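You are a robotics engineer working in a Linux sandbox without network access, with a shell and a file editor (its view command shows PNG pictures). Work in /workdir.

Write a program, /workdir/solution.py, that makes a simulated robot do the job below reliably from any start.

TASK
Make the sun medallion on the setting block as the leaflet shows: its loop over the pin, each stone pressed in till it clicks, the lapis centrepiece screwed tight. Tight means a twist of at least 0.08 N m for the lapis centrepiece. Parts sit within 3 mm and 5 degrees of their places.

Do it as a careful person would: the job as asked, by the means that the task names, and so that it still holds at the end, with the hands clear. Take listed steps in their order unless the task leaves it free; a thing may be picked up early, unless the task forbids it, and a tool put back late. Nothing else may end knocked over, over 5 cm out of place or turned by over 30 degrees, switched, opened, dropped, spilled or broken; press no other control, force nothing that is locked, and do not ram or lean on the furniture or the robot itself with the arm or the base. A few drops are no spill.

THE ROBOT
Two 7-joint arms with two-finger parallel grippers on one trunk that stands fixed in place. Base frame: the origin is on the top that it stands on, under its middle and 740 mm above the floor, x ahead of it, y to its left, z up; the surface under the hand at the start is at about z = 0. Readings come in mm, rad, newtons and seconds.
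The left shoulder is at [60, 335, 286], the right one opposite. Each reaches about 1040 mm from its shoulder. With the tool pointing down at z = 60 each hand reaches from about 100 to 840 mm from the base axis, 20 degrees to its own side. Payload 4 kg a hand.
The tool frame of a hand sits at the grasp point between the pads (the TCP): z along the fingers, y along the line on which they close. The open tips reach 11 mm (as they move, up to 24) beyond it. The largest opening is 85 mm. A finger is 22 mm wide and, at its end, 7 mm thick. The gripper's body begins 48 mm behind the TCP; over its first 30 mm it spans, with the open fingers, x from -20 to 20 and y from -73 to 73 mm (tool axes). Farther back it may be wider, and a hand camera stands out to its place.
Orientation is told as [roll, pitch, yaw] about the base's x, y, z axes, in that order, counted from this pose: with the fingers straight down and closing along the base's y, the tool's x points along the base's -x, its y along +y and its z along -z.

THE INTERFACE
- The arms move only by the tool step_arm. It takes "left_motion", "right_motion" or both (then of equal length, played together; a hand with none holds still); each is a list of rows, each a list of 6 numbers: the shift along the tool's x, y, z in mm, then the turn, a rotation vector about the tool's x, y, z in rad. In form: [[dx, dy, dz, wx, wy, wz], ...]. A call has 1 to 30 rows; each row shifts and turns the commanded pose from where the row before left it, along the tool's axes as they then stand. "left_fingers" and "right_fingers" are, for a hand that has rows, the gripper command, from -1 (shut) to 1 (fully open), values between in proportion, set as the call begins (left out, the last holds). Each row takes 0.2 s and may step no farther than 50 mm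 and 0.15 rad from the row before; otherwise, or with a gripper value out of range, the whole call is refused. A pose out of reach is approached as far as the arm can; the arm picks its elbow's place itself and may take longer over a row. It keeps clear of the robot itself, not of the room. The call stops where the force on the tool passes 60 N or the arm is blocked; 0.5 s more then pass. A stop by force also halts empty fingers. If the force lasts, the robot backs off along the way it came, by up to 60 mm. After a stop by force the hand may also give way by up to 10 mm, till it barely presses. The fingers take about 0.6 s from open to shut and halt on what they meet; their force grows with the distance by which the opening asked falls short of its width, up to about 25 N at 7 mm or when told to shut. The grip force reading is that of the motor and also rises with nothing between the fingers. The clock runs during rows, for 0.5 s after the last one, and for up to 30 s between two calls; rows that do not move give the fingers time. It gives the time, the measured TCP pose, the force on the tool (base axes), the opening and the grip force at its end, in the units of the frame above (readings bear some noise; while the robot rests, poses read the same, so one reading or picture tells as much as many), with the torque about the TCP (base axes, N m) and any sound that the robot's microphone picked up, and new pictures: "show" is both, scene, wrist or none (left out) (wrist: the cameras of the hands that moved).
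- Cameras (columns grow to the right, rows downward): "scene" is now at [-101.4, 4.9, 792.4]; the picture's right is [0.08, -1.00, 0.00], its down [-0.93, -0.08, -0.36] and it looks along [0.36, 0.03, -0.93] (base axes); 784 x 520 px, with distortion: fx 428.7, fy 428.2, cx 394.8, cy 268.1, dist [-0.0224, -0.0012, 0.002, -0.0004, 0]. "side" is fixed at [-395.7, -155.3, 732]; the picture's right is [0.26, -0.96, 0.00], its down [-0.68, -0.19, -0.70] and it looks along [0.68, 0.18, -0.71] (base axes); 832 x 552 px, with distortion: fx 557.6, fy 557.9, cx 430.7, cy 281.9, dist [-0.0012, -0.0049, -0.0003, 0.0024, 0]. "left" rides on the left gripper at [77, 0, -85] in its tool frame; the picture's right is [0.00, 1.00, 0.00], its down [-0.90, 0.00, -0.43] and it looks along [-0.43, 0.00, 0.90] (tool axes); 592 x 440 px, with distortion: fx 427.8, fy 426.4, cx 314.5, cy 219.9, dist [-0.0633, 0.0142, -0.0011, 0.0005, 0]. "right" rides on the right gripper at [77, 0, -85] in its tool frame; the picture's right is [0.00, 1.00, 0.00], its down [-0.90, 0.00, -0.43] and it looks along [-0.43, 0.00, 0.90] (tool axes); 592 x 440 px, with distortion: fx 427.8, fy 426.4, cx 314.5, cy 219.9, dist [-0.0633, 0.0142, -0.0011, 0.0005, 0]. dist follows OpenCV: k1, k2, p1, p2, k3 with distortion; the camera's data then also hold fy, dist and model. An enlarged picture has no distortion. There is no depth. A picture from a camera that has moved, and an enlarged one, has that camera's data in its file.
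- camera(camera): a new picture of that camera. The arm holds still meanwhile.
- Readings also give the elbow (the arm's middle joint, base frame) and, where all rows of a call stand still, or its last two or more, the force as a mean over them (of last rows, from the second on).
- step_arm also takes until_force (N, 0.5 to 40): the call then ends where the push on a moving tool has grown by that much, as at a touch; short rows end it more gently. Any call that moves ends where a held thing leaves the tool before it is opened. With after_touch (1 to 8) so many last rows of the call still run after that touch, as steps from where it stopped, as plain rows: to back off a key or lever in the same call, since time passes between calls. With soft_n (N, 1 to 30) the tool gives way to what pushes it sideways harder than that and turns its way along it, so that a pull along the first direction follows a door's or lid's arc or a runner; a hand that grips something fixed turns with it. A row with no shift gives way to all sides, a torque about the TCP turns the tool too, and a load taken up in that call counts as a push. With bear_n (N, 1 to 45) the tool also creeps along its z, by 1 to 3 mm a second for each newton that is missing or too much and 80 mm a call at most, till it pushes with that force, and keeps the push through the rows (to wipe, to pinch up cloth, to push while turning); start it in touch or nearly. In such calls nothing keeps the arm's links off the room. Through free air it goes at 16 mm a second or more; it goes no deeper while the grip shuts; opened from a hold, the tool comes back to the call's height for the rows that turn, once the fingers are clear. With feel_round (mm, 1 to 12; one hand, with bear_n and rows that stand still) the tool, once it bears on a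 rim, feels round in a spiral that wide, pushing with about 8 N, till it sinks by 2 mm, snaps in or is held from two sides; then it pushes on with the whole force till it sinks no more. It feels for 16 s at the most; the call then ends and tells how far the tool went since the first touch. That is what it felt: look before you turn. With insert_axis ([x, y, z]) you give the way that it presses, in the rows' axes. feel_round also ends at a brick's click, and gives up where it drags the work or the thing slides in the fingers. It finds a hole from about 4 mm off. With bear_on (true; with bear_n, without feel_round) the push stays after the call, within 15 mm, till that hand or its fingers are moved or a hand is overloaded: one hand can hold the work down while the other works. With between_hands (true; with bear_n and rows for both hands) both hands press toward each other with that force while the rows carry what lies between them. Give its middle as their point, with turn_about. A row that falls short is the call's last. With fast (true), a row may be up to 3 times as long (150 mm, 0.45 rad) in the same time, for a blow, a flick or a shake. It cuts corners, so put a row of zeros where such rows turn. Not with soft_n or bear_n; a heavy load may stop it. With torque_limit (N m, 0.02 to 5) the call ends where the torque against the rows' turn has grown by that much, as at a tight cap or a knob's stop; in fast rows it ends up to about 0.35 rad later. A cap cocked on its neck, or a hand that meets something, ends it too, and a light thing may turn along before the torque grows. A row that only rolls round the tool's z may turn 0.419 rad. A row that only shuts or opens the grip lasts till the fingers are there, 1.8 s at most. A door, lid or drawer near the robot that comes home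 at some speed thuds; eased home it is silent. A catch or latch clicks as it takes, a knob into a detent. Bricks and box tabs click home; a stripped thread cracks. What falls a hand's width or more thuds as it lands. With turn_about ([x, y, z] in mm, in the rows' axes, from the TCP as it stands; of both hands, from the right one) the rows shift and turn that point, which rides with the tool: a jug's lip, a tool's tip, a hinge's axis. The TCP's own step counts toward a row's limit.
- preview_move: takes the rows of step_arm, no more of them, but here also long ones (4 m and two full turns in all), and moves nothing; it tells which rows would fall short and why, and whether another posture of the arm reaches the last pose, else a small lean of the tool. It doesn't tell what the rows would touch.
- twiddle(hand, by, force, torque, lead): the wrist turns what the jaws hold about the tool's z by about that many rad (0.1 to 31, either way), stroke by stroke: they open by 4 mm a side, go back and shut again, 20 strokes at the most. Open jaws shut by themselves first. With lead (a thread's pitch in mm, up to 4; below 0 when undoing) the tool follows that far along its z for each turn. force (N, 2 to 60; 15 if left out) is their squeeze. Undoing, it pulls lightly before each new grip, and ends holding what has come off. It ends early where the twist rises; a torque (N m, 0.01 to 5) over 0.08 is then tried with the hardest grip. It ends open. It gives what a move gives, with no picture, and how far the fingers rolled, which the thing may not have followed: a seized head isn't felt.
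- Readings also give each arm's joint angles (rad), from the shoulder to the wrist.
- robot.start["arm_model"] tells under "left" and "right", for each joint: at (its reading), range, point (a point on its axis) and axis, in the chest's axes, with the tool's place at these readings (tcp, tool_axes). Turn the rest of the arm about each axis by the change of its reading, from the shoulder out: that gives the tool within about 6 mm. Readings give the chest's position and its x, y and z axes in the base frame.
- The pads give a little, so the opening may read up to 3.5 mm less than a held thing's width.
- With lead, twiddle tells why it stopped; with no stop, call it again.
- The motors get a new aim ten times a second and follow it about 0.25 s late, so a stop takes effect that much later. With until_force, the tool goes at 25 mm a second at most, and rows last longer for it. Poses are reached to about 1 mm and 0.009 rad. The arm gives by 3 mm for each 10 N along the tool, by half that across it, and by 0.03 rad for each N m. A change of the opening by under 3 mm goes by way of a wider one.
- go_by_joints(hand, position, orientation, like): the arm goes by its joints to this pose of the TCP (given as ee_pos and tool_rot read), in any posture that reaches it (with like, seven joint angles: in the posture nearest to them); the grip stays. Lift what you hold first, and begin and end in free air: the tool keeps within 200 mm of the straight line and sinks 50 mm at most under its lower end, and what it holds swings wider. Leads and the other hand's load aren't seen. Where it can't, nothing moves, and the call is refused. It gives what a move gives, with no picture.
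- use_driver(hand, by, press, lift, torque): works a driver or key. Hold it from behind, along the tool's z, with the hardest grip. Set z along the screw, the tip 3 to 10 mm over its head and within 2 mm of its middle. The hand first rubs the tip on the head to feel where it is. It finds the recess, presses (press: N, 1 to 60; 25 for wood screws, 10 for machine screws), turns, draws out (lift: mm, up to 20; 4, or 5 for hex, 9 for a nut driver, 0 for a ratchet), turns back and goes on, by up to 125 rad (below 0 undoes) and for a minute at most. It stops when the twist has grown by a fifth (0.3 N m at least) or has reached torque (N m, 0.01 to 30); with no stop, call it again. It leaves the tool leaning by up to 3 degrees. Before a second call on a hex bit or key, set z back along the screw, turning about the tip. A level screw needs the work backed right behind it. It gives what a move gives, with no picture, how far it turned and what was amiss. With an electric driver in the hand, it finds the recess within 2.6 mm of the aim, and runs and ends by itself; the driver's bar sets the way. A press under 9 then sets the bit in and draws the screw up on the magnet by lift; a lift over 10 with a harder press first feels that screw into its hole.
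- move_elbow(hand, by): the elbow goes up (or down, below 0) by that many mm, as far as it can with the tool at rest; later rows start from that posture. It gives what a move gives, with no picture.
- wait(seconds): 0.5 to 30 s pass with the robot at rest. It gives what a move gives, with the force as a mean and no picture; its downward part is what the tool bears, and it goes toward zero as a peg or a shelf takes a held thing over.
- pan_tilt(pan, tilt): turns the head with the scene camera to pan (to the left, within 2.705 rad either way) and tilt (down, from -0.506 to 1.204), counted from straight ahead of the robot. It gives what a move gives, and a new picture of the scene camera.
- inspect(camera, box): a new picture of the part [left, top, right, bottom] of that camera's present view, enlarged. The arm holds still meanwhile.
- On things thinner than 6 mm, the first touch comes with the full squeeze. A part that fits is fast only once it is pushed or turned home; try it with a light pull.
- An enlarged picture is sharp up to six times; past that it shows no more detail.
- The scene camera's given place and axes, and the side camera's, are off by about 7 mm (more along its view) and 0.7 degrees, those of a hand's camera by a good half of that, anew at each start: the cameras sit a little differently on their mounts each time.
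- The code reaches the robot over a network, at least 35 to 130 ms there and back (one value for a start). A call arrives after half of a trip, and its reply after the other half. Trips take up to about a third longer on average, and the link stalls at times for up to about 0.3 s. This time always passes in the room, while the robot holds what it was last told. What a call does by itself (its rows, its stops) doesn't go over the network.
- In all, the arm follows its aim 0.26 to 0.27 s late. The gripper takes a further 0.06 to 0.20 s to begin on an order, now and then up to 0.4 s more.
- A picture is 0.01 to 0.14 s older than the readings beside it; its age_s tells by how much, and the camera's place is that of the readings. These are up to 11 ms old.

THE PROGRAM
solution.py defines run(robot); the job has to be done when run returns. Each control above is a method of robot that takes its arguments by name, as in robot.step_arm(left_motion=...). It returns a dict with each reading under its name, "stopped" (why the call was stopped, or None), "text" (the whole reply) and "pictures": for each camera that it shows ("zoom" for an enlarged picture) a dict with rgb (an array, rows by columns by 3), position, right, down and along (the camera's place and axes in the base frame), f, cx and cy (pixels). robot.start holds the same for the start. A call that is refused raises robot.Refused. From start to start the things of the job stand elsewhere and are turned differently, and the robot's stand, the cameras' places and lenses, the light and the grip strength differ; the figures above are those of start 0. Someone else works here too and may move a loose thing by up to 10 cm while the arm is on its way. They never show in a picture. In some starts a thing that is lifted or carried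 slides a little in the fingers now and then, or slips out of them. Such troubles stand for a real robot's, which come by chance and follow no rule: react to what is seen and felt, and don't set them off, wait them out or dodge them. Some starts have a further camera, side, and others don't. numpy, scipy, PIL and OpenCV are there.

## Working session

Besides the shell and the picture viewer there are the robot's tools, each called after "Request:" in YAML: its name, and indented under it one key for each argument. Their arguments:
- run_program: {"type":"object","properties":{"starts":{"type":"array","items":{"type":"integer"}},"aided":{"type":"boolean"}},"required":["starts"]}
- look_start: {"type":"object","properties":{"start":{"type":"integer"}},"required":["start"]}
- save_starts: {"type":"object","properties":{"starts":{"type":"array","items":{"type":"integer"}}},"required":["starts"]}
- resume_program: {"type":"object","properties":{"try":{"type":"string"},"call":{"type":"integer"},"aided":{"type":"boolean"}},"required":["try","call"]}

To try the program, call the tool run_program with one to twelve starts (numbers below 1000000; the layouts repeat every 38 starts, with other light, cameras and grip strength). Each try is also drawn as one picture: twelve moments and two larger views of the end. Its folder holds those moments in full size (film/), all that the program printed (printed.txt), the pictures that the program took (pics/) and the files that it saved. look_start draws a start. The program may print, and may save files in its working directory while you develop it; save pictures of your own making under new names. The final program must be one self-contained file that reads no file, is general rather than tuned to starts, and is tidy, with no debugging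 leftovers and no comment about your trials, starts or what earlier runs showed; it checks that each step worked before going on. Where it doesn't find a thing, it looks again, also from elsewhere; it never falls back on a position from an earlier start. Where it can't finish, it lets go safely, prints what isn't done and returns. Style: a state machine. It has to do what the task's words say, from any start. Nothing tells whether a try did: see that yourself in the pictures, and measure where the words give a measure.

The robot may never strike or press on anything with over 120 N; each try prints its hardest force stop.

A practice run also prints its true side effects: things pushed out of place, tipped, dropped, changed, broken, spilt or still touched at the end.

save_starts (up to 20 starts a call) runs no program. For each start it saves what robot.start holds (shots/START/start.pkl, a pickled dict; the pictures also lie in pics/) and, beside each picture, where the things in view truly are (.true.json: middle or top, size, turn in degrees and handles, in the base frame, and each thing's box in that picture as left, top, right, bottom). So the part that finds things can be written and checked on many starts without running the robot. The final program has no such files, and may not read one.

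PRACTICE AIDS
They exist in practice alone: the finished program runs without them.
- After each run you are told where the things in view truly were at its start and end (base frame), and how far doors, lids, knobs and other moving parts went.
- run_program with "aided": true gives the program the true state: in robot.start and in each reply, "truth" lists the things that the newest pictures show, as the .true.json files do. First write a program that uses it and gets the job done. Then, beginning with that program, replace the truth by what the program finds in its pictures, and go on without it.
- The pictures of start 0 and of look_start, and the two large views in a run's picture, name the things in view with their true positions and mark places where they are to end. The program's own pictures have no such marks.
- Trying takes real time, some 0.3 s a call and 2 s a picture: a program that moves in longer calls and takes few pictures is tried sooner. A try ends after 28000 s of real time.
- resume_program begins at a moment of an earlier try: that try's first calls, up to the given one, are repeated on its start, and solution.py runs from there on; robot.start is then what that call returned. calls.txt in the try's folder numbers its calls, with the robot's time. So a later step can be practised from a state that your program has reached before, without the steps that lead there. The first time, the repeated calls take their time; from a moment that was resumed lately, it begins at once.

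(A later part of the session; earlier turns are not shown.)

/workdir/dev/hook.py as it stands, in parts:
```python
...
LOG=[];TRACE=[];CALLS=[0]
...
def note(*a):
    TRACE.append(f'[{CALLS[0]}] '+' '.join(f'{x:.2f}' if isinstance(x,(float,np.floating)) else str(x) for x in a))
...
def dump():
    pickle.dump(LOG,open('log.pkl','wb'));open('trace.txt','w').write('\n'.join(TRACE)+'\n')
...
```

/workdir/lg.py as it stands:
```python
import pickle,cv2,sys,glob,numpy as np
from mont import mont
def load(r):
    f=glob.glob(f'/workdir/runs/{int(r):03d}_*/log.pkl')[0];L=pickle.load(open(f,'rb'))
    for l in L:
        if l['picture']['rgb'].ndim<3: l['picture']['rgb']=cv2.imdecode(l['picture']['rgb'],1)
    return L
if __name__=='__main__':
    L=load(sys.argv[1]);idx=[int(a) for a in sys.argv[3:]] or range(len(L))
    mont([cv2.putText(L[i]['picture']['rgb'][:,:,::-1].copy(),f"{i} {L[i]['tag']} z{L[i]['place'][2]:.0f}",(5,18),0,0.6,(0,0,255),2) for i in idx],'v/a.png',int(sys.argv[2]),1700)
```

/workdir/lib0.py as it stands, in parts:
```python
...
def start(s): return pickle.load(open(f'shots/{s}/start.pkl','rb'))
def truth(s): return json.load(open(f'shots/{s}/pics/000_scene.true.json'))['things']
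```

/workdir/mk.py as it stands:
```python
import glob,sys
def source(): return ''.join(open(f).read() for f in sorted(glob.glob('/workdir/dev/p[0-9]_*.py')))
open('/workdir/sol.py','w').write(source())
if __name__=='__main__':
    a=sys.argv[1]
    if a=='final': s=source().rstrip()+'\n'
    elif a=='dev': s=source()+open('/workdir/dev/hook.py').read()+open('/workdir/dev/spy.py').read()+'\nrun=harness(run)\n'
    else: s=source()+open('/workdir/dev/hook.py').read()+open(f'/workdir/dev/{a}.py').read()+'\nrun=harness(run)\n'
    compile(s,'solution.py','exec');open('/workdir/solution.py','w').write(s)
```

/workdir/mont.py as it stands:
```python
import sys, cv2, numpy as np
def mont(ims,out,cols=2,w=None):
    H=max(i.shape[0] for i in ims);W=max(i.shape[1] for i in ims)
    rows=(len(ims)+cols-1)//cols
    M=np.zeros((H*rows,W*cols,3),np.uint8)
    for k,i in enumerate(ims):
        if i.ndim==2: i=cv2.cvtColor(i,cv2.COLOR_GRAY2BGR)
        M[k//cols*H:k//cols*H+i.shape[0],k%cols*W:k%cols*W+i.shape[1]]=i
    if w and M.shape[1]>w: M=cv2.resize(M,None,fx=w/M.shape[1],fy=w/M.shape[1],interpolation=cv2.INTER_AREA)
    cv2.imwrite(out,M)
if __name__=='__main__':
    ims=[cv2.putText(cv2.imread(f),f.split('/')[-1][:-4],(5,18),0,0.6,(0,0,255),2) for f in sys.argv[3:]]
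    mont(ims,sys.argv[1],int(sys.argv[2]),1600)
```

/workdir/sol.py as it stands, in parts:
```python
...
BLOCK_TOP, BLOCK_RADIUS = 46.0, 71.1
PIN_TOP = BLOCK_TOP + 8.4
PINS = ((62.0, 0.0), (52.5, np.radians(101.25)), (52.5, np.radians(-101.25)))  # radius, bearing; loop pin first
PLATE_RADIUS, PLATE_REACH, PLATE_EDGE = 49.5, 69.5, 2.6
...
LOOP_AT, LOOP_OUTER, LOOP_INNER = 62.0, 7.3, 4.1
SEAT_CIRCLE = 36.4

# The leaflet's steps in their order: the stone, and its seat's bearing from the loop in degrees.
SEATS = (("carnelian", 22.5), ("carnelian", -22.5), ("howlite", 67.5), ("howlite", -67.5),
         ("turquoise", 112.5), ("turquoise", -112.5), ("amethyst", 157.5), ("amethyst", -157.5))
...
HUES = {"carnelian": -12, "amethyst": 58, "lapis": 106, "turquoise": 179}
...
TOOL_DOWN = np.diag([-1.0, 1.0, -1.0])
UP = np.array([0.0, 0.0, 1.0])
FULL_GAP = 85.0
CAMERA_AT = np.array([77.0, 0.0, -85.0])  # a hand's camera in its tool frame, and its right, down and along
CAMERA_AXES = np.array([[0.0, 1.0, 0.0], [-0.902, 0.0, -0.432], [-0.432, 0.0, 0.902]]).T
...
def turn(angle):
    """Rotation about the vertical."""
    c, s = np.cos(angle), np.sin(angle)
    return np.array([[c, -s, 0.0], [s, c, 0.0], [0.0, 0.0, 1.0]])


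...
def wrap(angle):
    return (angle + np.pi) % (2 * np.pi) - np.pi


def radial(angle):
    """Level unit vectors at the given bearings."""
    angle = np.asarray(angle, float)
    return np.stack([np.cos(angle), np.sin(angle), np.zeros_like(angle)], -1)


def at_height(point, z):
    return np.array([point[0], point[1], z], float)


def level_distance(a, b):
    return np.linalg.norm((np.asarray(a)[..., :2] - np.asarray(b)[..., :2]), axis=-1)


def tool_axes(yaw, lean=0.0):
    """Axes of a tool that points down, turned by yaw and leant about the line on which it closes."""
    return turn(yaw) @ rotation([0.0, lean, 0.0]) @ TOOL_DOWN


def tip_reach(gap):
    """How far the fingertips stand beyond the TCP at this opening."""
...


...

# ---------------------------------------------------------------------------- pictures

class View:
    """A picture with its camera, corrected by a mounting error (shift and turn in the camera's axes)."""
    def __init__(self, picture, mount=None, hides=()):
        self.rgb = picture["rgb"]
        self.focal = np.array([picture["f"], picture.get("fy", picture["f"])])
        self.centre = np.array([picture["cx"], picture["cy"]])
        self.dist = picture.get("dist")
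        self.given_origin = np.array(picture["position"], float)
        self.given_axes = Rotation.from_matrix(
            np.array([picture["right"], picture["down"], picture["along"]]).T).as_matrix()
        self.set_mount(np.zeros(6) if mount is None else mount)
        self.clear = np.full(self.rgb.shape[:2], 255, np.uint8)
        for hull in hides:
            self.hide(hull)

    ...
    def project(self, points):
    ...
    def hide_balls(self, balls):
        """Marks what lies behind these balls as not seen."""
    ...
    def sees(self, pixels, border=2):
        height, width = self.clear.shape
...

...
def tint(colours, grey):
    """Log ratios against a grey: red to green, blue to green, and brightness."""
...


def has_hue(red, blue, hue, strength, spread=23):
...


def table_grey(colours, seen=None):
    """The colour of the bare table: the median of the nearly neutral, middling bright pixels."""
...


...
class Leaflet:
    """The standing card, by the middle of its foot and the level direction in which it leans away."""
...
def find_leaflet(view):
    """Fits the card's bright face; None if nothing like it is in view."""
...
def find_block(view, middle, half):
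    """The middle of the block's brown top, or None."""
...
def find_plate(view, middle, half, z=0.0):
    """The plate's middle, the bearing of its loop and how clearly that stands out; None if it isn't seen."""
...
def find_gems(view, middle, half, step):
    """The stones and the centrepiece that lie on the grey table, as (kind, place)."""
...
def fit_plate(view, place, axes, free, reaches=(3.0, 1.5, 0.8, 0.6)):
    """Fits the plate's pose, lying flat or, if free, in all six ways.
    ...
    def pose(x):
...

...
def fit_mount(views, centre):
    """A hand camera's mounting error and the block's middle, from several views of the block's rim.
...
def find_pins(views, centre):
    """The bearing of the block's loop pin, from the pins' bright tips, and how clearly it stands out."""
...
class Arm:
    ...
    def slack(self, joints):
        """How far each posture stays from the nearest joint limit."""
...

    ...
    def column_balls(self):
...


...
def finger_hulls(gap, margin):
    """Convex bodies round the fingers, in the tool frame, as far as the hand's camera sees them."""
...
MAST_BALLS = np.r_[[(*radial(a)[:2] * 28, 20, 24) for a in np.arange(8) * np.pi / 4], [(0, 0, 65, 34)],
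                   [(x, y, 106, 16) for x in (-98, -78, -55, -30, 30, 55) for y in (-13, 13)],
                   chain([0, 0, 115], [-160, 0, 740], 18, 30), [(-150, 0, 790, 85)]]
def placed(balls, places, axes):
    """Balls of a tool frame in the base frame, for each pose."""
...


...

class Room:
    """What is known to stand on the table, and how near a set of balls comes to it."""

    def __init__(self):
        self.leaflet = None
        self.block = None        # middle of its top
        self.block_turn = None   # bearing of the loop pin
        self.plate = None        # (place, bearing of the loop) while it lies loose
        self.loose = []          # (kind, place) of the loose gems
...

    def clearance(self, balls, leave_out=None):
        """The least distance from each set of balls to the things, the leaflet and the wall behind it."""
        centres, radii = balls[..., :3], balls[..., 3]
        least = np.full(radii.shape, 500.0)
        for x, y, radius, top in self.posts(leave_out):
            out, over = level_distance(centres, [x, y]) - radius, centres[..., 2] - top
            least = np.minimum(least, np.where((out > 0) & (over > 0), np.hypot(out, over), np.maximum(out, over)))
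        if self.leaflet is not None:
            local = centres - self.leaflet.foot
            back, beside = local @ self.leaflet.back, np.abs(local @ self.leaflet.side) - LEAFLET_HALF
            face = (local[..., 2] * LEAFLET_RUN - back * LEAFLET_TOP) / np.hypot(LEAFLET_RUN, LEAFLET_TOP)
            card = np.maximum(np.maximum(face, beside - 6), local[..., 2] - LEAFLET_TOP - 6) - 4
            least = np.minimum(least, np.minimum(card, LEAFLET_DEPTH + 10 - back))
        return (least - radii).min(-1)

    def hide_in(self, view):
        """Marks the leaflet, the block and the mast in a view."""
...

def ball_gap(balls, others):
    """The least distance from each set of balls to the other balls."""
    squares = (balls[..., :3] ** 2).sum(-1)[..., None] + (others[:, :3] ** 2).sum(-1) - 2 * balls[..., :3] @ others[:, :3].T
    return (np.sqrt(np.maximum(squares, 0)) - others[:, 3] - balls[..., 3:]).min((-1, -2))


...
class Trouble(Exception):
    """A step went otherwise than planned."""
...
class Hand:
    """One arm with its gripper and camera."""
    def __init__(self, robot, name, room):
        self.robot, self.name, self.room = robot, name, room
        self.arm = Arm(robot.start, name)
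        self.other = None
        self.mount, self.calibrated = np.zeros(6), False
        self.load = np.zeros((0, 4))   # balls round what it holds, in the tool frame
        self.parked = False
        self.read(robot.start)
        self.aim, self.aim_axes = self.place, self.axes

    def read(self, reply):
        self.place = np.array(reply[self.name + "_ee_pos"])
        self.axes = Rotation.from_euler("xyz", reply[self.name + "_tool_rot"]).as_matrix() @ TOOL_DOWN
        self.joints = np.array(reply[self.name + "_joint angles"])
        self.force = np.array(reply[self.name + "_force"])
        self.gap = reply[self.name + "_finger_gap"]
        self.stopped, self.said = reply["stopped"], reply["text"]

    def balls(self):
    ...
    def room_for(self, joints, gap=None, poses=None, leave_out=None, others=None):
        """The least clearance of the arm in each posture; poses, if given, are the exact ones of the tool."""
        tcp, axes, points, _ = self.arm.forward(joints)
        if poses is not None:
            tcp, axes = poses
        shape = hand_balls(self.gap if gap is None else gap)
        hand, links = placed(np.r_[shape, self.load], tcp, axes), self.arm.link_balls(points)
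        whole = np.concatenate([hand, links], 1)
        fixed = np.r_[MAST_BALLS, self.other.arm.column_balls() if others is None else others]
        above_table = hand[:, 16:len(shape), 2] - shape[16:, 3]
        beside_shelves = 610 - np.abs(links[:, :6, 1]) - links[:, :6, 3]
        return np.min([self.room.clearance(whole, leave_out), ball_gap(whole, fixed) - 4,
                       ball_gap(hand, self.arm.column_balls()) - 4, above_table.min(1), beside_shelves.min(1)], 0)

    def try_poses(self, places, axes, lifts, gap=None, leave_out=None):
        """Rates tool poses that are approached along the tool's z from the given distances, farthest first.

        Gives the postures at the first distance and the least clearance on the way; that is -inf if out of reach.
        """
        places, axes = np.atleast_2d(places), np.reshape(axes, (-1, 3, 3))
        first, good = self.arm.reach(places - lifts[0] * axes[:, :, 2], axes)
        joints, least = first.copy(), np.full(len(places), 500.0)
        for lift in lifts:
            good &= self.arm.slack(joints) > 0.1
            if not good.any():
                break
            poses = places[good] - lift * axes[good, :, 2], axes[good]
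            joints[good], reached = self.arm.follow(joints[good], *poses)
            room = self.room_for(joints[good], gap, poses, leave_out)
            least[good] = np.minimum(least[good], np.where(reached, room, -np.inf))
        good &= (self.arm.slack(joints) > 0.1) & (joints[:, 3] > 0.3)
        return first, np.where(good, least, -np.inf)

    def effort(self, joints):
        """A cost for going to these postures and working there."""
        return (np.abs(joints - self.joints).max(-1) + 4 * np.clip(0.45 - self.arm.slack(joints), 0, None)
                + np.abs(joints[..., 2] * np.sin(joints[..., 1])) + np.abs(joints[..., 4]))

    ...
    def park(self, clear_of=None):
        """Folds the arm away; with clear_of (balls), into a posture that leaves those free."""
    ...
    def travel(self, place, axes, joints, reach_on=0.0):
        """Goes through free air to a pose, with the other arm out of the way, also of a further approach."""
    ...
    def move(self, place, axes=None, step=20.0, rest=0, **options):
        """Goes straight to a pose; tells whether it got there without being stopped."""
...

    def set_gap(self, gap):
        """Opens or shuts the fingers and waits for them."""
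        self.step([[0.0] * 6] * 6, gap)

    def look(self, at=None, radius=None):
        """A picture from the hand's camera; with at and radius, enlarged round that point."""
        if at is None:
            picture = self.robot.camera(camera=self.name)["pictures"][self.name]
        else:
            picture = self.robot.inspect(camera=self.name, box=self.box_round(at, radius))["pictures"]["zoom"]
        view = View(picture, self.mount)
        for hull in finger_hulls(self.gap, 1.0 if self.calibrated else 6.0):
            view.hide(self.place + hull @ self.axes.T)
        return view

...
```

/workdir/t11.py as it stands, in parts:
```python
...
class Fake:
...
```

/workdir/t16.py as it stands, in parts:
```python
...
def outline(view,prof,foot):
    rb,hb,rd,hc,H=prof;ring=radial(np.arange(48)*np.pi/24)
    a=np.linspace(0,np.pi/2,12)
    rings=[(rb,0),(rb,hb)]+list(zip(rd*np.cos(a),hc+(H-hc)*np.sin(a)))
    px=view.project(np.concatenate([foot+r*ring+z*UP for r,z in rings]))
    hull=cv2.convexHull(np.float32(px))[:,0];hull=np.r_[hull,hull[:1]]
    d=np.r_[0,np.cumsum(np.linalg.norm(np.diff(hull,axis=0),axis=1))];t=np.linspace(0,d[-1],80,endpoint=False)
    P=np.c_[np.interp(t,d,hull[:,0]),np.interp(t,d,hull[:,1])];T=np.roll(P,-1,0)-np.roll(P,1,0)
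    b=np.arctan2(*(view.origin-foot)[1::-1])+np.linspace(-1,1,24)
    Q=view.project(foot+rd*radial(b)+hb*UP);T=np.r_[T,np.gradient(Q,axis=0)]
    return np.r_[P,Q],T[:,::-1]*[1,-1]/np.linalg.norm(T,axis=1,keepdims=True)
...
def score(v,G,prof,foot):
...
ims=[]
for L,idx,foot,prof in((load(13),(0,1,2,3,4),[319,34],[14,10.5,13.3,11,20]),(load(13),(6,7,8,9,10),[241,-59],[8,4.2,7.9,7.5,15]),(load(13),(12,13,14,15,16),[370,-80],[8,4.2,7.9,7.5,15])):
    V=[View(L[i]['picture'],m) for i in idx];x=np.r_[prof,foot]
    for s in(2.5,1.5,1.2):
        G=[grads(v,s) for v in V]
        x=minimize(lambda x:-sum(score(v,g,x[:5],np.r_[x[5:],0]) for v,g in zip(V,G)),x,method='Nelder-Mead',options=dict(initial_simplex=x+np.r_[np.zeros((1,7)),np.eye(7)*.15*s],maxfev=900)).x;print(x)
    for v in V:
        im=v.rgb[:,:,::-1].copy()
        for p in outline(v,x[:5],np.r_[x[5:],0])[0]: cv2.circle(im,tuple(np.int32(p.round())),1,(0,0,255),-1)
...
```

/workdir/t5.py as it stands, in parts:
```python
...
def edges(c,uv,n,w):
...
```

View /workdir/v/a.png

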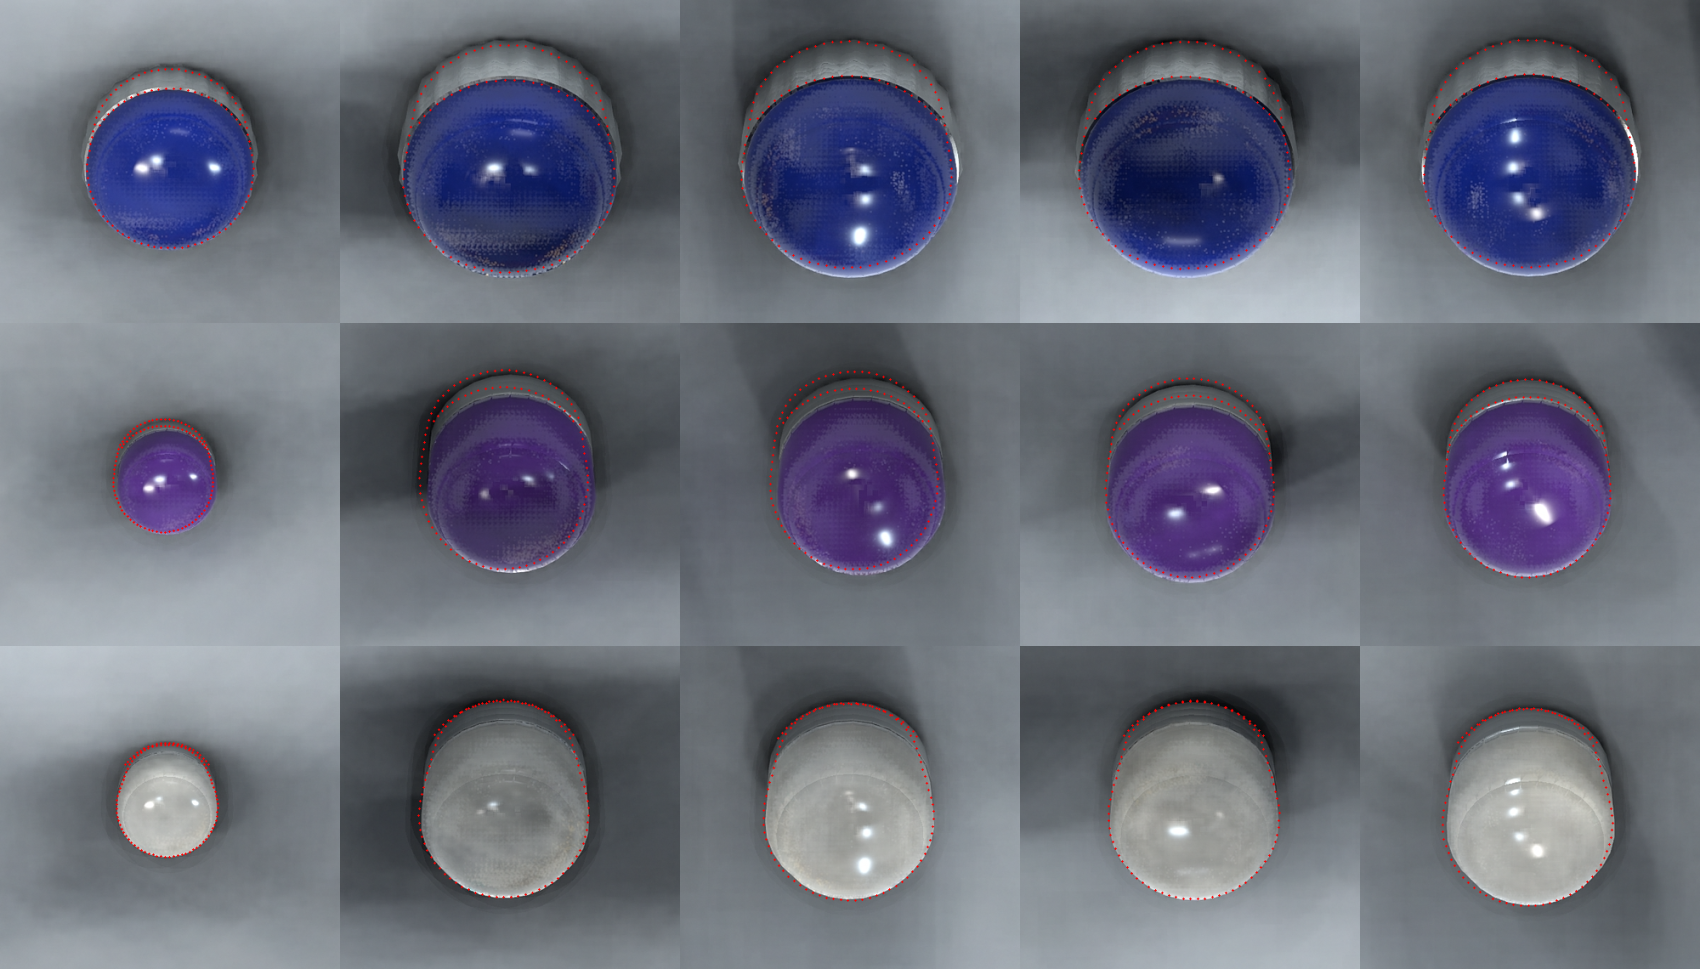

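```bash
cd /workdir; python3 - <<'EOF'
s=open('t16.py').read()
s=s.replace("[319,34],[14,10.5,13.3,11,20]","[319.2,34.5],[13.9,10,13.1,15,20]").replace("[241,-59],[8,4.2,7.9,7.5,15]","[241.4,-59.3],[8,4.2,7.8,11.5,15]").replace("[370,-80],[8,4.2,7.9,7.5,15]","[370,-80],[8,4.2,7.8,11.5,15]")
s=s.replace("initial_simplex=x+np.r_[np.zeros((1,7)),np.eye(7)*.15*s]","initial_simplex=x+np.r_[np.zeros((1,7)),np.eye(7)*.1*s]").replace("for s in(2.5,1.5,1.2)","for s in(2,1.5)")
s=s.replace("rings=[(rb,0),(rb,hb)]+list(zip(rd*np.cos(a),hc+(H-hc)*np.sin(a)))","H=round(prof0[4]);rb=prof0[0];rings=[(rb,0),(rb,hb)]+list(zip(rd*np.cos(a),hc+(H-hc)*np.sin(a)))").replace("    V=[View","    prof0=prof;V=[View")
s=s.replace("    for v in V:\n        im","""    for v,g in zip(V,G):
        f=minimize(lambda d:-score(v,g,x[:5],np.r_[x[5:]+d,0]),[0,0],method='Nelder-Mead',options=dict(initial_simplex=[[0,0],[.2,0],[0,.2]])).x;print('   ',f@v.axes[:2,0],f@v.axes[:2,1])
        im""")
open('t16.py','w').write(s)
EOF
python3 t16.py
```

```text
[ 15.09   8.77  12.62  13.35  20.19 319.15  34.56]
[ 15.02   8.84  12.63  13.43  20.25 319.16  34.59]
    -0.08436802494347663 0.06804261384199775
    0.39640744713419235 -0.36844273718360177
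    0.15553521193983602 -0.029250936080518947
    0.35160368455397883 -0.0796912107432824
    0.15177668653342602 0.03236619145532808
[  8.13   4.42   7.45  11.13  15.2  240.83 -58.7 ]
[  8.11   4.39   7.46  11.15  15.28 240.84 -58.69]
    0.21316581053045286 0.05424717564083838
    0.32335660733242677 -0.004943653890828311
    0.7059207617898193 0.10647875837340165
    0.36778769747053847 0.36464232743245417
    0.10410977929750939 0.02148573890760113
[  8.05   4.78   7.69  11.37  16.46 369.88 -80.01]
[  8.33   4.89   7.74  11.29  15.97 369.86 -80.  ]
    -0.06441241196784354 0.03538627680549592
    0.11060322866828162 0.07275533715101398
    0.08821041261406834 -0.11319299619611829
    0.02294689958764379 0.10140931829035497
    0.33775559134083566 -0.10087501247568702
```

View /workdir/v/a.png

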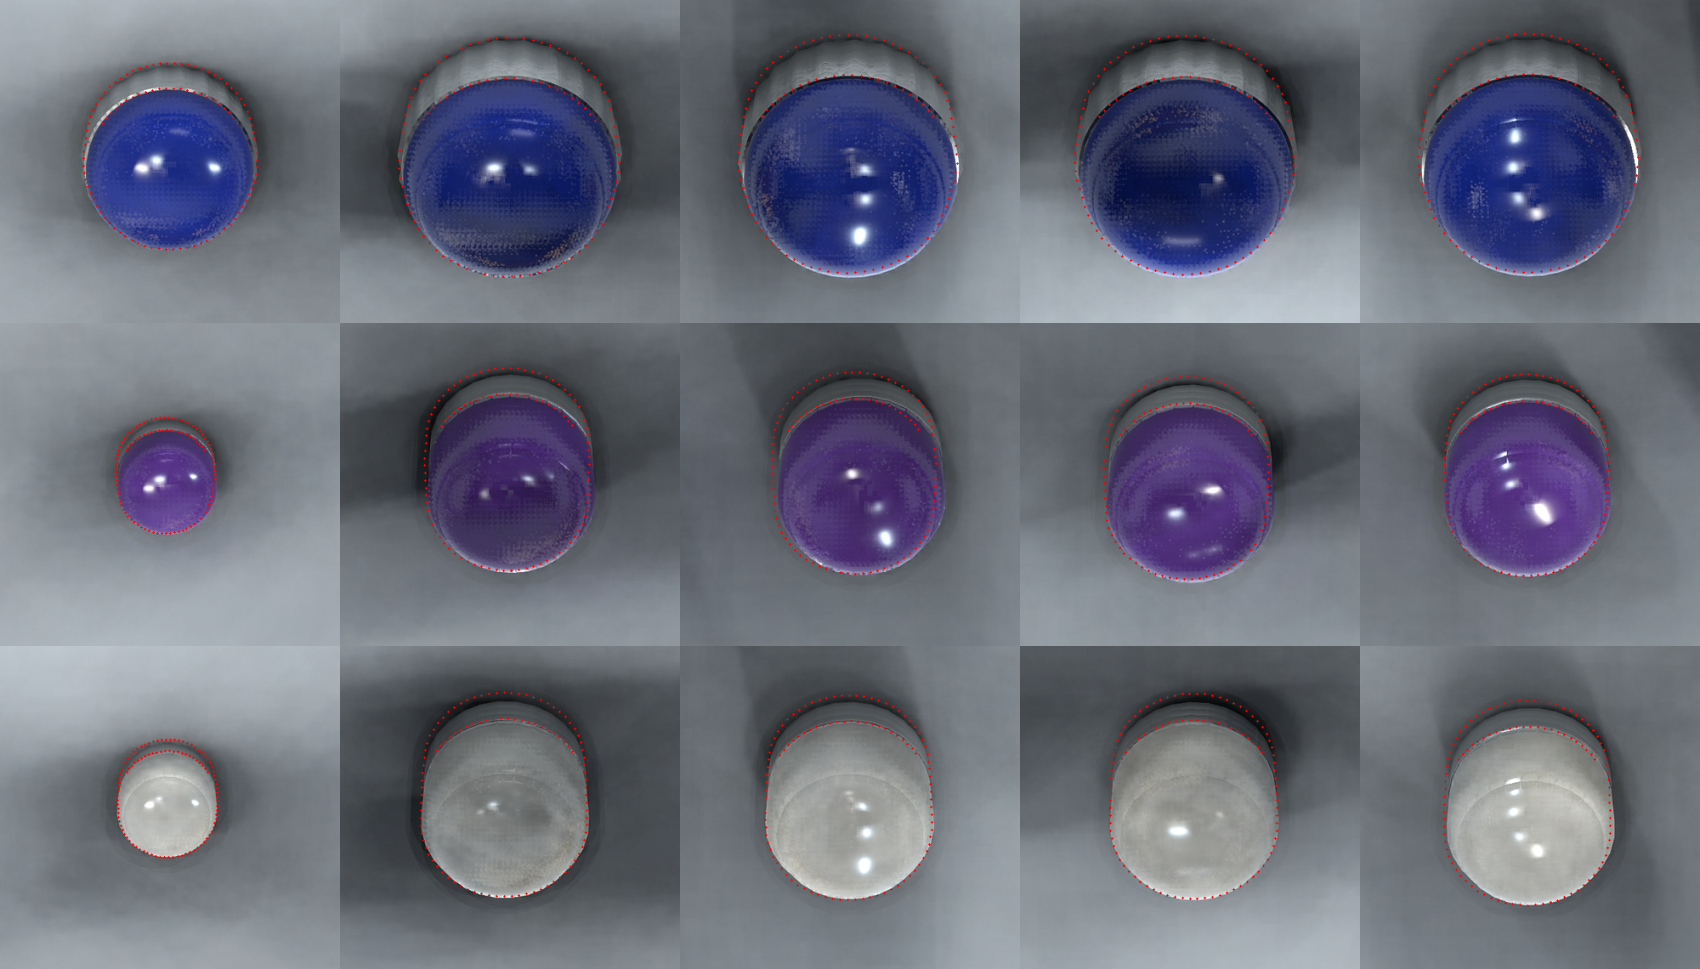

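```bash
cd /workdir; python3 - <<'EOF'
s=open('dev/p1_head.py').read()
s=s.replace("""SEAT_CIRCLE = 36.4
""","""SEAT_CIRCLE, SEAT_FLOOR, SEAT_RIM = 36.4, 3.0, 7.3
HUB_TOP, STUD_TOP, THREAD_START = 13.0, 20.0, 18.5

# A gem's profile as (radius, height); the fourth point is where its colour begins above the metal base.
STONE_PROFILE = np.array([(7.3, 0), (8, 1), (8, 4.6), (7.75, 4.6), (7.75, 11.2), (7.2, 12.6), (5.9, 13.6), (3.5, 14.6), (0, 15)])
LAPIS_PROFILE = np.array([(13.6, 0), (13.9, 1), (13.9, 9.6), (13, 9.6), (13, 14), (12, 16.2), (9.8, 17.9), (5.8, 19.4), (0, 20)])

TIGHT_TORQUE = 0.15  # N m; at least 0.08 is asked for
""")
open('dev/p1_head.py','w').write(s)

s=open('dev/p3_fit.py').read()
s+='''def gem_outline(view, kind, foot, axis):
    """Pixels and normals along a gem's silhouette and along the upper edge of its metal base."""
    profile = LAPIS_PROFILE if kind == "lapis" else STONE_PROFILE
    toward = np.cross(np.cross(axis, view.origin - foot), axis)
    toward /= np.linalg.norm(toward)

    def ring(radius, height, angles):
        return foot + height * axis + radius * radial(angles)[:, :2] @ [toward, np.cross(axis, toward)]

    surface = np.concatenate([ring(*point, np.arange(36) * np.pi / 18) for point in profile])
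    hull = cv2.convexHull(np.float32(view.project(surface)))[:, 0]
    hull = np.r_[hull, hull[:1]]
    length = np.r_[0, np.cumsum(np.linalg.norm(np.diff(hull, axis=0), axis=1))]
    marks = np.linspace(0, length[-1], 64, endpoint=False)
    outline = np.c_[np.interp(marks, length, hull[:, 0]), np.interp(marks, length, hull[:, 1])]
    band = view.project(ring(*profile[3], np.linspace(-1, 1, 20)))
    along = np.r_[np.roll(outline, -1, 0) - np.roll(outline, 1, 0), np.gradient(band, axis=0)]
    return np.r_[outline, band], along[:, ::-1] * [1, -1] / np.linalg.norm(along, axis=1, keepdims=True)


def fit_gem(view, kind, foot, spans, ways=np.eye(3)[:2], axis=UP):
    """Slides a gem's outline along two directions, by up to these spans, to where it meets the picture's edges.

    Gives its foot and by what factor the edges there stand out over those at the other places tried.
    """
    pixel = np.linalg.norm(foot - view.origin) / view.focal[0]
    smooth = cv2.GaussianBlur(view.rgb.astype(np.float32), (0, 0), max(1.0, 0.22 / pixel))
    slopes = np.gradient(smooth, axis=1), np.gradient(smooth, axis=0)
    merit = None
    for reach, step in ((spans, 0.4), ((0.4, 0.4), 0.08)):
        outline, normals = gem_outline(view, kind, foot, axis)
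        shifts = np.stack(np.meshgrid(*[np.arange(-r, r + step / 2, step) for r in reach]), -1).reshape(-1, 2) @ ways
        middle = foot + 7 * axis
        pixels = np.float32(outline + (view.project(middle + shifts) - view.project(middle))[:, None])
        across = sum(cv2.remap(slope, pixels[..., 0], pixels[..., 1], cv2.INTER_LINEAR) * normal[:, None]
                     for slope, normal in zip(slopes, normals.T))
        scores = (np.sqrt(np.linalg.norm(across, axis=-1)) * view.sees(pixels)).mean(1)
        merit = merit or scores.max() / (np.median(scores) + 1e-6)
        foot = foot + shifts[scores.argmax()]
    return foot, merit


def kind_at(view, point, radius):
    """The kind of gem whose colour the picture shows round a point, if any."""
    spots = point + np.concatenate([r * radial(np.arange(12) * np.pi / 6) for r in np.linspace(0.2, 1, 5) * radius])
    pixels = view.project(spots)
    columns, rows = np.int32(pixels[view.sees(pixels)]).T
    if len(rows) < 20:
        return None
    red, blue, _ = tint(view.rgb[rows, columns], table_grey(view.rgb, view.clear > 0))
    shares = {kind: has_hue(red, blue, hue, 0.3).mean() for kind, hue in HUES.items()}
    shares["howlite"] = (np.hypot(red, blue) < 0.25).mean()
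    kind = max(shares, key=shares.get)
    return kind if shares[kind] > 0.5 else None


'''
open('dev/p3_fit.py','w').write(s)

s=open('dev/p5_plan.py').read()
a=s.index('class Room:');b=s.index('    def clearance')
s=s[:a]+'''class Part:
    """A part by its kind, the middle of its foot, its axes, and how far off that place may be."""

    def __init__(self, kind, place, doubt):
        self.kind, self.place, self.axes, self.doubt = kind, place, np.eye(3), doubt
        self.sightings = 1
        # Its width where it is gripped, its reach and height, and the fingertips' height over its foot in the grip.
        self.width, self.radius, self.top, self.tips = {
            "plate": (16.0, PLATE_REACH, STUD_TOP, 4.4), "lapis": (28.0, 14.0, 20.0, 2.8)}.get(kind, (16.0, 8.0, 15.0, 5.3))

    def posts(self):
        """Upright cylinders (x, y, radius, top) round it."""
        x, y, z = self.place
        if self.kind == "plate":
            return [(x, y, self.radius, z + SEAT_FLOOR), (x, y, 47, z + SEAT_RIM), (x, y, 8.5, z + self.top)]
        return [(x, y, self.radius + 0.5, z + self.top)]

    def balls(self):
        """Balls that cover it, in its own axes."""
        if self.kind != "plate":
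            return np.array([[0, 0, self.top / 2, self.radius + 1]])
        rings = np.concatenate([r * radial(np.arange(n) * 2 * np.pi / n) for r, n in ((66, 32), (48, 16), (30, 8))])
        return np.c_[rings + 3 * UP, np.full(len(rings), 4.0)]


class Room:
    """What is known to stand on the table, and how near a set of balls comes to it."""

    def __init__(self):
        self.leaflet = None
        self.block = None        # middle of its top
        self.block_turn = None   # bearing of the loop pin
        self.loose = []          # the parts that lie about
        self.plate = None        # the plate, once it lies on the block
        self.fitted = []         # the gems that are fast on it

    def posts(self, leave_out):
        """Upright cylinders (x, y, radius, top) round the block and the parts, but for one of these."""
        posts = [post for part in self.loose + self.fitted if part is not leave_out for post in part.posts()]
        if self.plate is not None:
            posts += self.plate.posts()[2:]
        if self.block is not None:
            posts.append((*self.block[:2], BLOCK_RADIUS + 1.5, BLOCK_TOP))
            if self.block_turn is None:
                posts.append((*self.block[:2], 82, PIN_TOP))
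            else:
                posts += [(*(self.block + radius * radial(self.block_turn + bearing))[:2], 2.5, PIN_TOP)
                          for radius, bearing in PINS]
                posts += [(*(self.block + 57 * radial(self.block_turn + (k + 0.5) * np.pi / 2))[:2], 22, 9) for k in range(4)]
        return np.array(posts, float).reshape(-1, 4)

'''+s[b:]
s=s.replace('''

def ball_gap(''','''
    def take_in(self, view, middle, half, step, doubt):
        """Brings the list of loose gems up to date with what a view shows."""
        missed = [part for part in self.loose if part.kind != "plate" and part.place[2] == 0]
        for kind, place in find_gems(view, middle, half, step):
            same = [gem for gem in missed if gem.kind == kind and level_distance(gem.place, place) < gem.doubt + doubt + 5]
            if not same:
                self.loose.append(Part(kind, place, doubt))
                continue
            gem = min(same, key=lambda gem: level_distance(gem.place, place))
            missed.remove(gem)
            gem.sightings += 1
            if doubt <= gem.doubt:
                gem.place, gem.doubt = place, doubt
        for gem in missed:
            around = gem.place + 8 * UP + (gem.radius + 6 + gem.doubt / 2) * radial(np.arange(12) * np.pi / 6)
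            if doubt <= 2 * gem.doubt and view.sees(view.project(around)).all() and np.abs(around - middle)[:, :2].max() < half:
                self.loose.remove(gem)


def ball_gap(''')
s=s.replace('''        self.stopped, self.said = reply["stopped"], reply["text"]
''','''        self.stopped = reply["stopped"]
        sounds = " ".join(line for line in reply["text"].splitlines() if line.startswith("heard"))
        self.clicked = self.clicked or "snap" in sounds or "click" in sounds
''').replace('''        self.parked = False
        self.read(robot.start)''','''        self.parked = False
        self.clicked = False
        self.read(robot.start)''')
s=s.replace('''        """The least clearance of the arm in each posture; poses, if given, are the exact ones of the tool."""''','''        """The least clearance of the arm in each posture: with its load, or without at exact poses of the tool."""''')
s=s.replace("placed(np.r_[shape, self.load], tcp, axes)","placed(np.r_[shape, self.load] if poses is None else shape, tcp, axes)")
s=s.replace('''    def try_poses(self, places, axes, lifts, gap=None, leave_out=None):
        """Rates tool poses that are approached along the tool's z from the given distances, farthest first.
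''','''    def try_poses(self, places, axes, lifts, gap=None, leave_out=None, from_above=False):
        """Rates tool poses that are approached along the tool's z, or from above, from these distances, farthest first.
''')
s=s.replace('''        first, good = self.arm.reach(places - lifts[0] * axes[:, :, 2], axes)''','''        back = np.tile(UP, (len(axes), 1)) if from_above else -axes[:, :, 2]
        first, good = self.arm.reach(places + lifts[0] * back, axes)''').replace("poses = places[good] - lift * axes[good, :, 2], axes[good]","poses = places[good] + lift * back[good], axes[good]")
s=s.replace('''    def effort(self''','''    def sight(self, part, places, axes):
        """How far the camera's line of sight to a part stays from what could hide it, for each tool pose."""
        ends, parts = places + axes @ CAMERA_AT, np.linspace(0.12, 1, 14)[:, None]
        line = (part.place + 3 * UP) * (1 - parts) + ends[:, None] * parts
        line = np.concatenate([line, np.zeros((*line.shape[:2], 1))], 2)
        return np.minimum(self.room.clearance(line, part), ball_gap(line, MAST_BALLS))

    def effort(self''')
s=s.replace('''    def set_gap(self''','''    def go(self, place, axes=None, **options):
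        """Like move, but through free air, where nothing should stop it."""
        if not self.move(place, axes, **options):
            raise Trouble(f"the {self.name} hand didn't get there: {self.stopped or 'it fell short'}")

    def lower(self, place, force):
        """Goes slowly toward a place, till it pushes with this force; tells whether it touched."""
        self.move(place, step=2.0, until_force=force)
        return bool(self.stopped)

    def settle(self):
        self.step([[0.0] * 6])

    def set_gap(self''')
s=s.replace('''    def look(self, at=None, radius=None):
        """A picture from the hand's camera; with at and radius, enlarged round that point."""''','''    def look(self, at=None, radius=None, margin=None):
        """A picture from the hand's camera, with the fingers masked; with at and radius, enlarged round that point."""''')
s=s.replace("finger_hulls(self.gap, 1.0 if self.calibrated else 6.0)","finger_hulls(self.gap, margin or (1.0 if self.calibrated else 6.0))")
open('dev/p5_plan.py','w').write(s)
EOF
cat > dev/p6_job.py <<'EOF'
# ---------------------------------------------------------------------------- the job

class Hopeless(Exception):
    """The job can't be finished."""


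class Grip:
    """A hand's pose for gripping a part, the opening on the way there, and the way back from it."""

    def __init__(self, hand, place, axes, joints, gap, back):
        self.hand, self.place, self.axes, self.joints, self.gap, self.back = hand, place, axes, joints, gap, back


YAWS = np.arange(24) * np.pi / 12
HOVER = 80.0          # distance from which a grip is approached
HEAD_DOUBT = 25.0     # how far off a place seen from the head may be
TABLE_MIDDLE, TABLE_HALF = np.array([220.0, 0.0, 0.0]), 540.0


class Job:
    """The state machine: each state is a method that does its step and returns the next state."""

    def __init__(self, robot):
        self.robot, self.room = robot, Room()
        self.hands = [Hand(robot, name, self.room) for name in ("left", "right")]
        self.hands[0].other, self.hands[1].other = self.hands[::-1]
        self.hand = self.hands[0]          # the hand at work
        self.steps = [("plate", None), *SEATS, ("lapis", None)]
        self.part = None                   # the loose part that is being fetched
        self.held = None                   # the part in the hand, with its pose in the tool frame
        self.last_seen = None              # where a part that went missing last was
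        self.head_shift = np.zeros(3)      # correction of the head camera's place
        self.phantoms = []                 # what the head camera took for a part and a closer look didn't confirm
        self.unseen = np.zeros((0, 3))     # spots of the table that the present search hasn't seen
        self.setbacks = 0

    @property
    def kind(self):
        return self.steps[0][0]

    def work(self):
        state = self.survey
        while state is not None:
            try:
                state = state()
            except (Trouble, self.robot.Refused) as trouble:
                print(f"Setback: {trouble}")
                self.setbacks += 1
                state = self.recover if self.setbacks <= 8 else self.give_up
            except Hopeless as reason:
                print(f"Stopping: {reason}")
                state = self.give_up

    # ------------------------------------------------------------------------ looking

    def head_view(self, picture, arms=True):
        view = View(dict(picture, position=np.array(picture["position"]) + self.head_shift))
        self.room.hide_in(view)
        for hand in self.hands:
            view.hide_balls(hand.balls() + [0, 0, 0, 6])
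        return view

    def take_in(self, view, middle, half, step, doubt):
        """Notes the gems that a view shows and the spots of the table that it covers."""
        self.room.take_in(view, middle, half, step, doubt)
        if doubt >= HEAD_DOUBT:
            self.room.loose = [part for part in self.room.loose if part.doubt < HEAD_DOUBT or not any(
                part.kind == kind and level_distance(part.place, place) < 12 for kind, place in self.phantoms)]
        covered = np.abs(self.unseen - middle)[:, :2].max(1) < half - 15
        for shift in 11 * radial(np.arange(4) * np.pi / 2):
            covered &= view.sees(view.project(self.unseen + shift))
        self.unseen = self.unseen[~covered]

    def note_plate(self, view, middle, half, doubt):
        """Looks for the loose plate in a view, on the table or on the block; gives it, or None."""
        found = find_plate(view, middle, half)
        if found is None:
            return None
        place, bearing, margin = found
        plate = next((part for part in self.room.loose if part.kind == "plate"), None)
        if plate is None:
            plate = Part("plate", place, doubt)
            self.room.loose.append(plate)
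        plate.place, plate.axes, plate.doubt = place, turn(bearing), max(doubt, 10.0)
        if doubt < HEAD_DOUBT and margin > 0.015:
            place, axes, fit = fit_plate(view, place, plate.axes, False)
            if fit > 0.5:
                plate.place, plate.axes, plate.doubt = place, axes, 1.0
        return plate

    def look_round(self, hand, middle, half):
        """Takes a picture with a hand's camera and notes the parts that it shows."""
        view = hand.look()
        self.room.hide_in(view)
        self.take_in(view, middle, half, 1.0, 4.0)
        if self.kind == "plate":
            self.note_plate(view, middle, half, 4.0)
        return view

    def look_from_head(self, tiles):
        """Looks the table over with the head camera, in so many enlarged tiles each way."""
        for hand in self.hands:
            hand.park()
        picture = self.robot.pan_tilt(pan=0.0, tilt=1.204)["pictures"]["scene"]
        view = self.head_view(picture)
        if self.kind == "plate":
            self.note_plate(view, TABLE_MIDDLE, TABLE_HALF, HEAD_DOUBT)
        size = np.array(picture["rgb"].shape[1::-1])
        for corner in np.ndindex(tiles, tiles):
            if tiles > 1:
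                box = np.r_[np.multiply(corner, 0.45), np.multiply(corner, 0.45) + 0.55] * np.tile(size, 2)
                view = self.head_view(self.robot.inspect(camera="scene", box=np.int32(box).tolist())["pictures"]["zoom"])
            self.take_in(view, TABLE_MIDDLE, TABLE_HALF, 1.5, HEAD_DOUBT)

    def peer_at(self, spot):
        """Looks at a spot of the table with whichever hand's camera best sees it; tells whether one could."""
        axes = np.array([tool_axes(yaw, lean) for lean in (0.0, 0.45, -0.45) for yaw in YAWS[::2]])
        places = spot - axes @ (CAMERA_AT + 270 * CAMERA_AXES[:, 2] + [25, 0, 0])
        options = []
        for hand in self.hands:
            joints, room = hand.try_poses(places, axes, [0])
            sight = hand.sight(Part("lapis", spot, 0.0), places, axes)
            worth = np.minimum(sight, 20) / 4 - hand.effort(joints) - 3 * np.abs(axes[:, 2, 0]) - 2 * hand.parked
            options += [(worth[i], hand, i, joints[i]) for i in np.flatnonzero((room > 15) & (sight > -2))]
        for _, hand, i, joints in sorted(options, key=lambda option: -option[0])[:4]:
            try:
                hand.travel(places[i], axes[i], joints)
            except NoWay:
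                continue
            self.hand = hand
            self.look_round(hand, spot, 200)
            return True
        return False

    # ------------------------------------------------------------------------ getting ready

    def survey(self):
        """Finds the leaflet and the block, folds the arms away and looks the table over."""
        room, picture = self.room, self.robot.start["pictures"]["scene"]
        for pan in (None, 0.0, -0.5, 0.5):
            if pan is not None:
                picture = self.robot.pan_tilt(pan=pan, tilt=1.1)["pictures"]["scene"]
            view = self.head_view(picture)
            room.leaflet = room.leaflet or find_leaflet(view)
            if room.block is None:
                room.block = find_block(view, np.array([300.0, 0.0]), 420)
            if room.leaflet is not None:
                for hand in self.hands[::-1]:
                    hand.park()
                if room.block is not None:
                    self.look_from_head(1)
                    return self.calibrate
        raise Hopeless("the leaflet and the setting block weren't found")

    def calibrate(self):
        """Measures the block, its pins and a hand camera's mounting error, from four sides; one hand at a time."""
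        room = self.room
        plates = [part.place for part in room.loose if part.kind == "plate"] or [room.block]
        self.hand = hand = max((hand for hand in self.hands if not hand.calibrated),
                               key=lambda hand: level_distance(hand.arm.shoulder, plates[0]))
        heading = np.arctan2(*(room.block - hand.arm.shoulder)[1::-1])
        stands = [(2.1, 135, 25), (0.7, 195, -45), (-0.7, 130, -25), (-2.1, 185, 45)]
        centre, views = room.block, []
        for roll, height, aside in stands if hand.joints[6] < 0 else stands[::-1]:
            axes = tool_axes(heading + np.pi + roll + 0.1 * self.setbacks)
            places = at_height(centre, height) + np.outer([1, 0.5, 0], axes @ [0.4 * (height - 135), aside, 0])
            joints, clear = hand.try_poses(places, np.array([axes] * 3), [0])
            if clear.max() < 15:
                continue
            best = np.argmax(clear >= 15)
            hand.travel(places[best], axes, joints[best])
            hand.settle()
            views.append(hand.look())
            if len(views) == 1 and room.block_turn is None:
                centre = find_block(views[0], centre, 150)
                if centre is None:
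                    raise Trouble(f"the {hand.name} camera doesn't show the block")
        if len(views) < 3:
            raise Trouble(f"the {hand.name} hand can't look at the block from enough sides")
        mount, centre, fit = fit_mount(views, centre)
        bearing, clearness = find_pins(views, centre)
        if fit < 0.5 or clearness < 1.2:
            raise Trouble(f"the {hand.name} camera doesn't show the block clearly")
        hand.mount, hand.calibrated = mount, True
        if room.block_turn is None:
            self.head_shift = centre - room.block
            for part in room.loose:
                part.place = part.place + self.head_shift
            room.leaflet.foot += self.head_shift
        room.block, room.block_turn = centre, bearing
        for view in views:
            room.hide_in(view)
            self.take_in(view, centre, 230, 1.2, 4.0)
        if not hand.other.calibrated:
            return self.calibrate
        self.setbacks = 0
        return self.find

    # ------------------------------------------------------------------------ fetching a part

    def candidates(self):
        """The loose parts that would do for the present step, the surest and handiest first."""
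        parts = [part for part in self.room.loose if part.kind == self.kind]
        return sorted(parts, key=lambda part: level_distance(part.place, self.hand.arm.shoulder)
                      + 0.5 * level_distance(part.place, self.room.block) + 600 * (part.sightings < 2 and part.doubt > 5))

    def table_spots(self):
        x, y = np.meshgrid(np.arange(-180.0, 640, 20), np.arange(-500.0, 501, 20))
        spots = np.c_[x.ravel(), y.ravel(), np.full(x.size, 8.0)]
        balls = np.c_[spots, np.zeros(len(spots))][:, None]
        fixed = np.concatenate([MAST_BALLS] + [hand.arm.column_balls() for hand in self.hands])
        return spots[(self.room.clearance(balls) > 4) & (ball_gap(balls, fixed) > 4)]

    def find(self):
        """Makes sure that a part for the present step is known, searching ever more widely."""
        if self.last_seen is not None:
            spot, self.last_seen = self.last_seen, None
            self.peer_at(at_height(spot, 0.0))
        if self.candidates():
            return self.approach
        self.unseen = self.table_spots()
        self.look_from_head(2)
        for _ in range(2):
            for _ in range(12):
                if self.candidates():
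                    return self.approach
                if not len(self.unseen):
                    break
                crowd = (level_distance(self.unseen[:, None], self.unseen) < 90).sum(1)
                spot = self.unseen[np.argmax(np.sqrt(crowd) * np.exp(-level_distance(self.unseen, self.room.block) / 200))]
                radius = 15 if self.peer_at(at_height(spot, 0.0)) else 60
                self.unseen = self.unseen[level_distance(self.unseen, spot) > radius]
            self.unseen = self.table_spots()
        if self.candidates():
            return self.approach
        raise Hopeless(f"no {self.kind} was found")

    def target(self):
        """Where the foot of the present step's part is to end, and its axes there."""
        plate = self.room.plate
        if self.kind == "plate":
            return self.room.block, turn(self.room.block_turn)
        if self.kind == "lapis":
            return plate.place + HUB_TOP * UP, plate.axes
        return plate.place + SEAT_CIRCLE * plate.axes @ radial(np.radians(self.steps[0][1])) + SEAT_FLOOR * UP, plate.axes

    def grip_places(self, part, foot, axes):
        """The TCP's places for gripping a part that stands at foot, for each of these tool axes."""
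        corner = (SEAT_FLOOR if part.kind == "plate" else 0.0) + 1.4 + 11 * np.abs(axes[:, 2, 0])
        return foot + np.outer(np.maximum(part.tips, corner), UP) - tip_reach(part.width) * axes[:, :, 2]

    def choose_grip(self, part):
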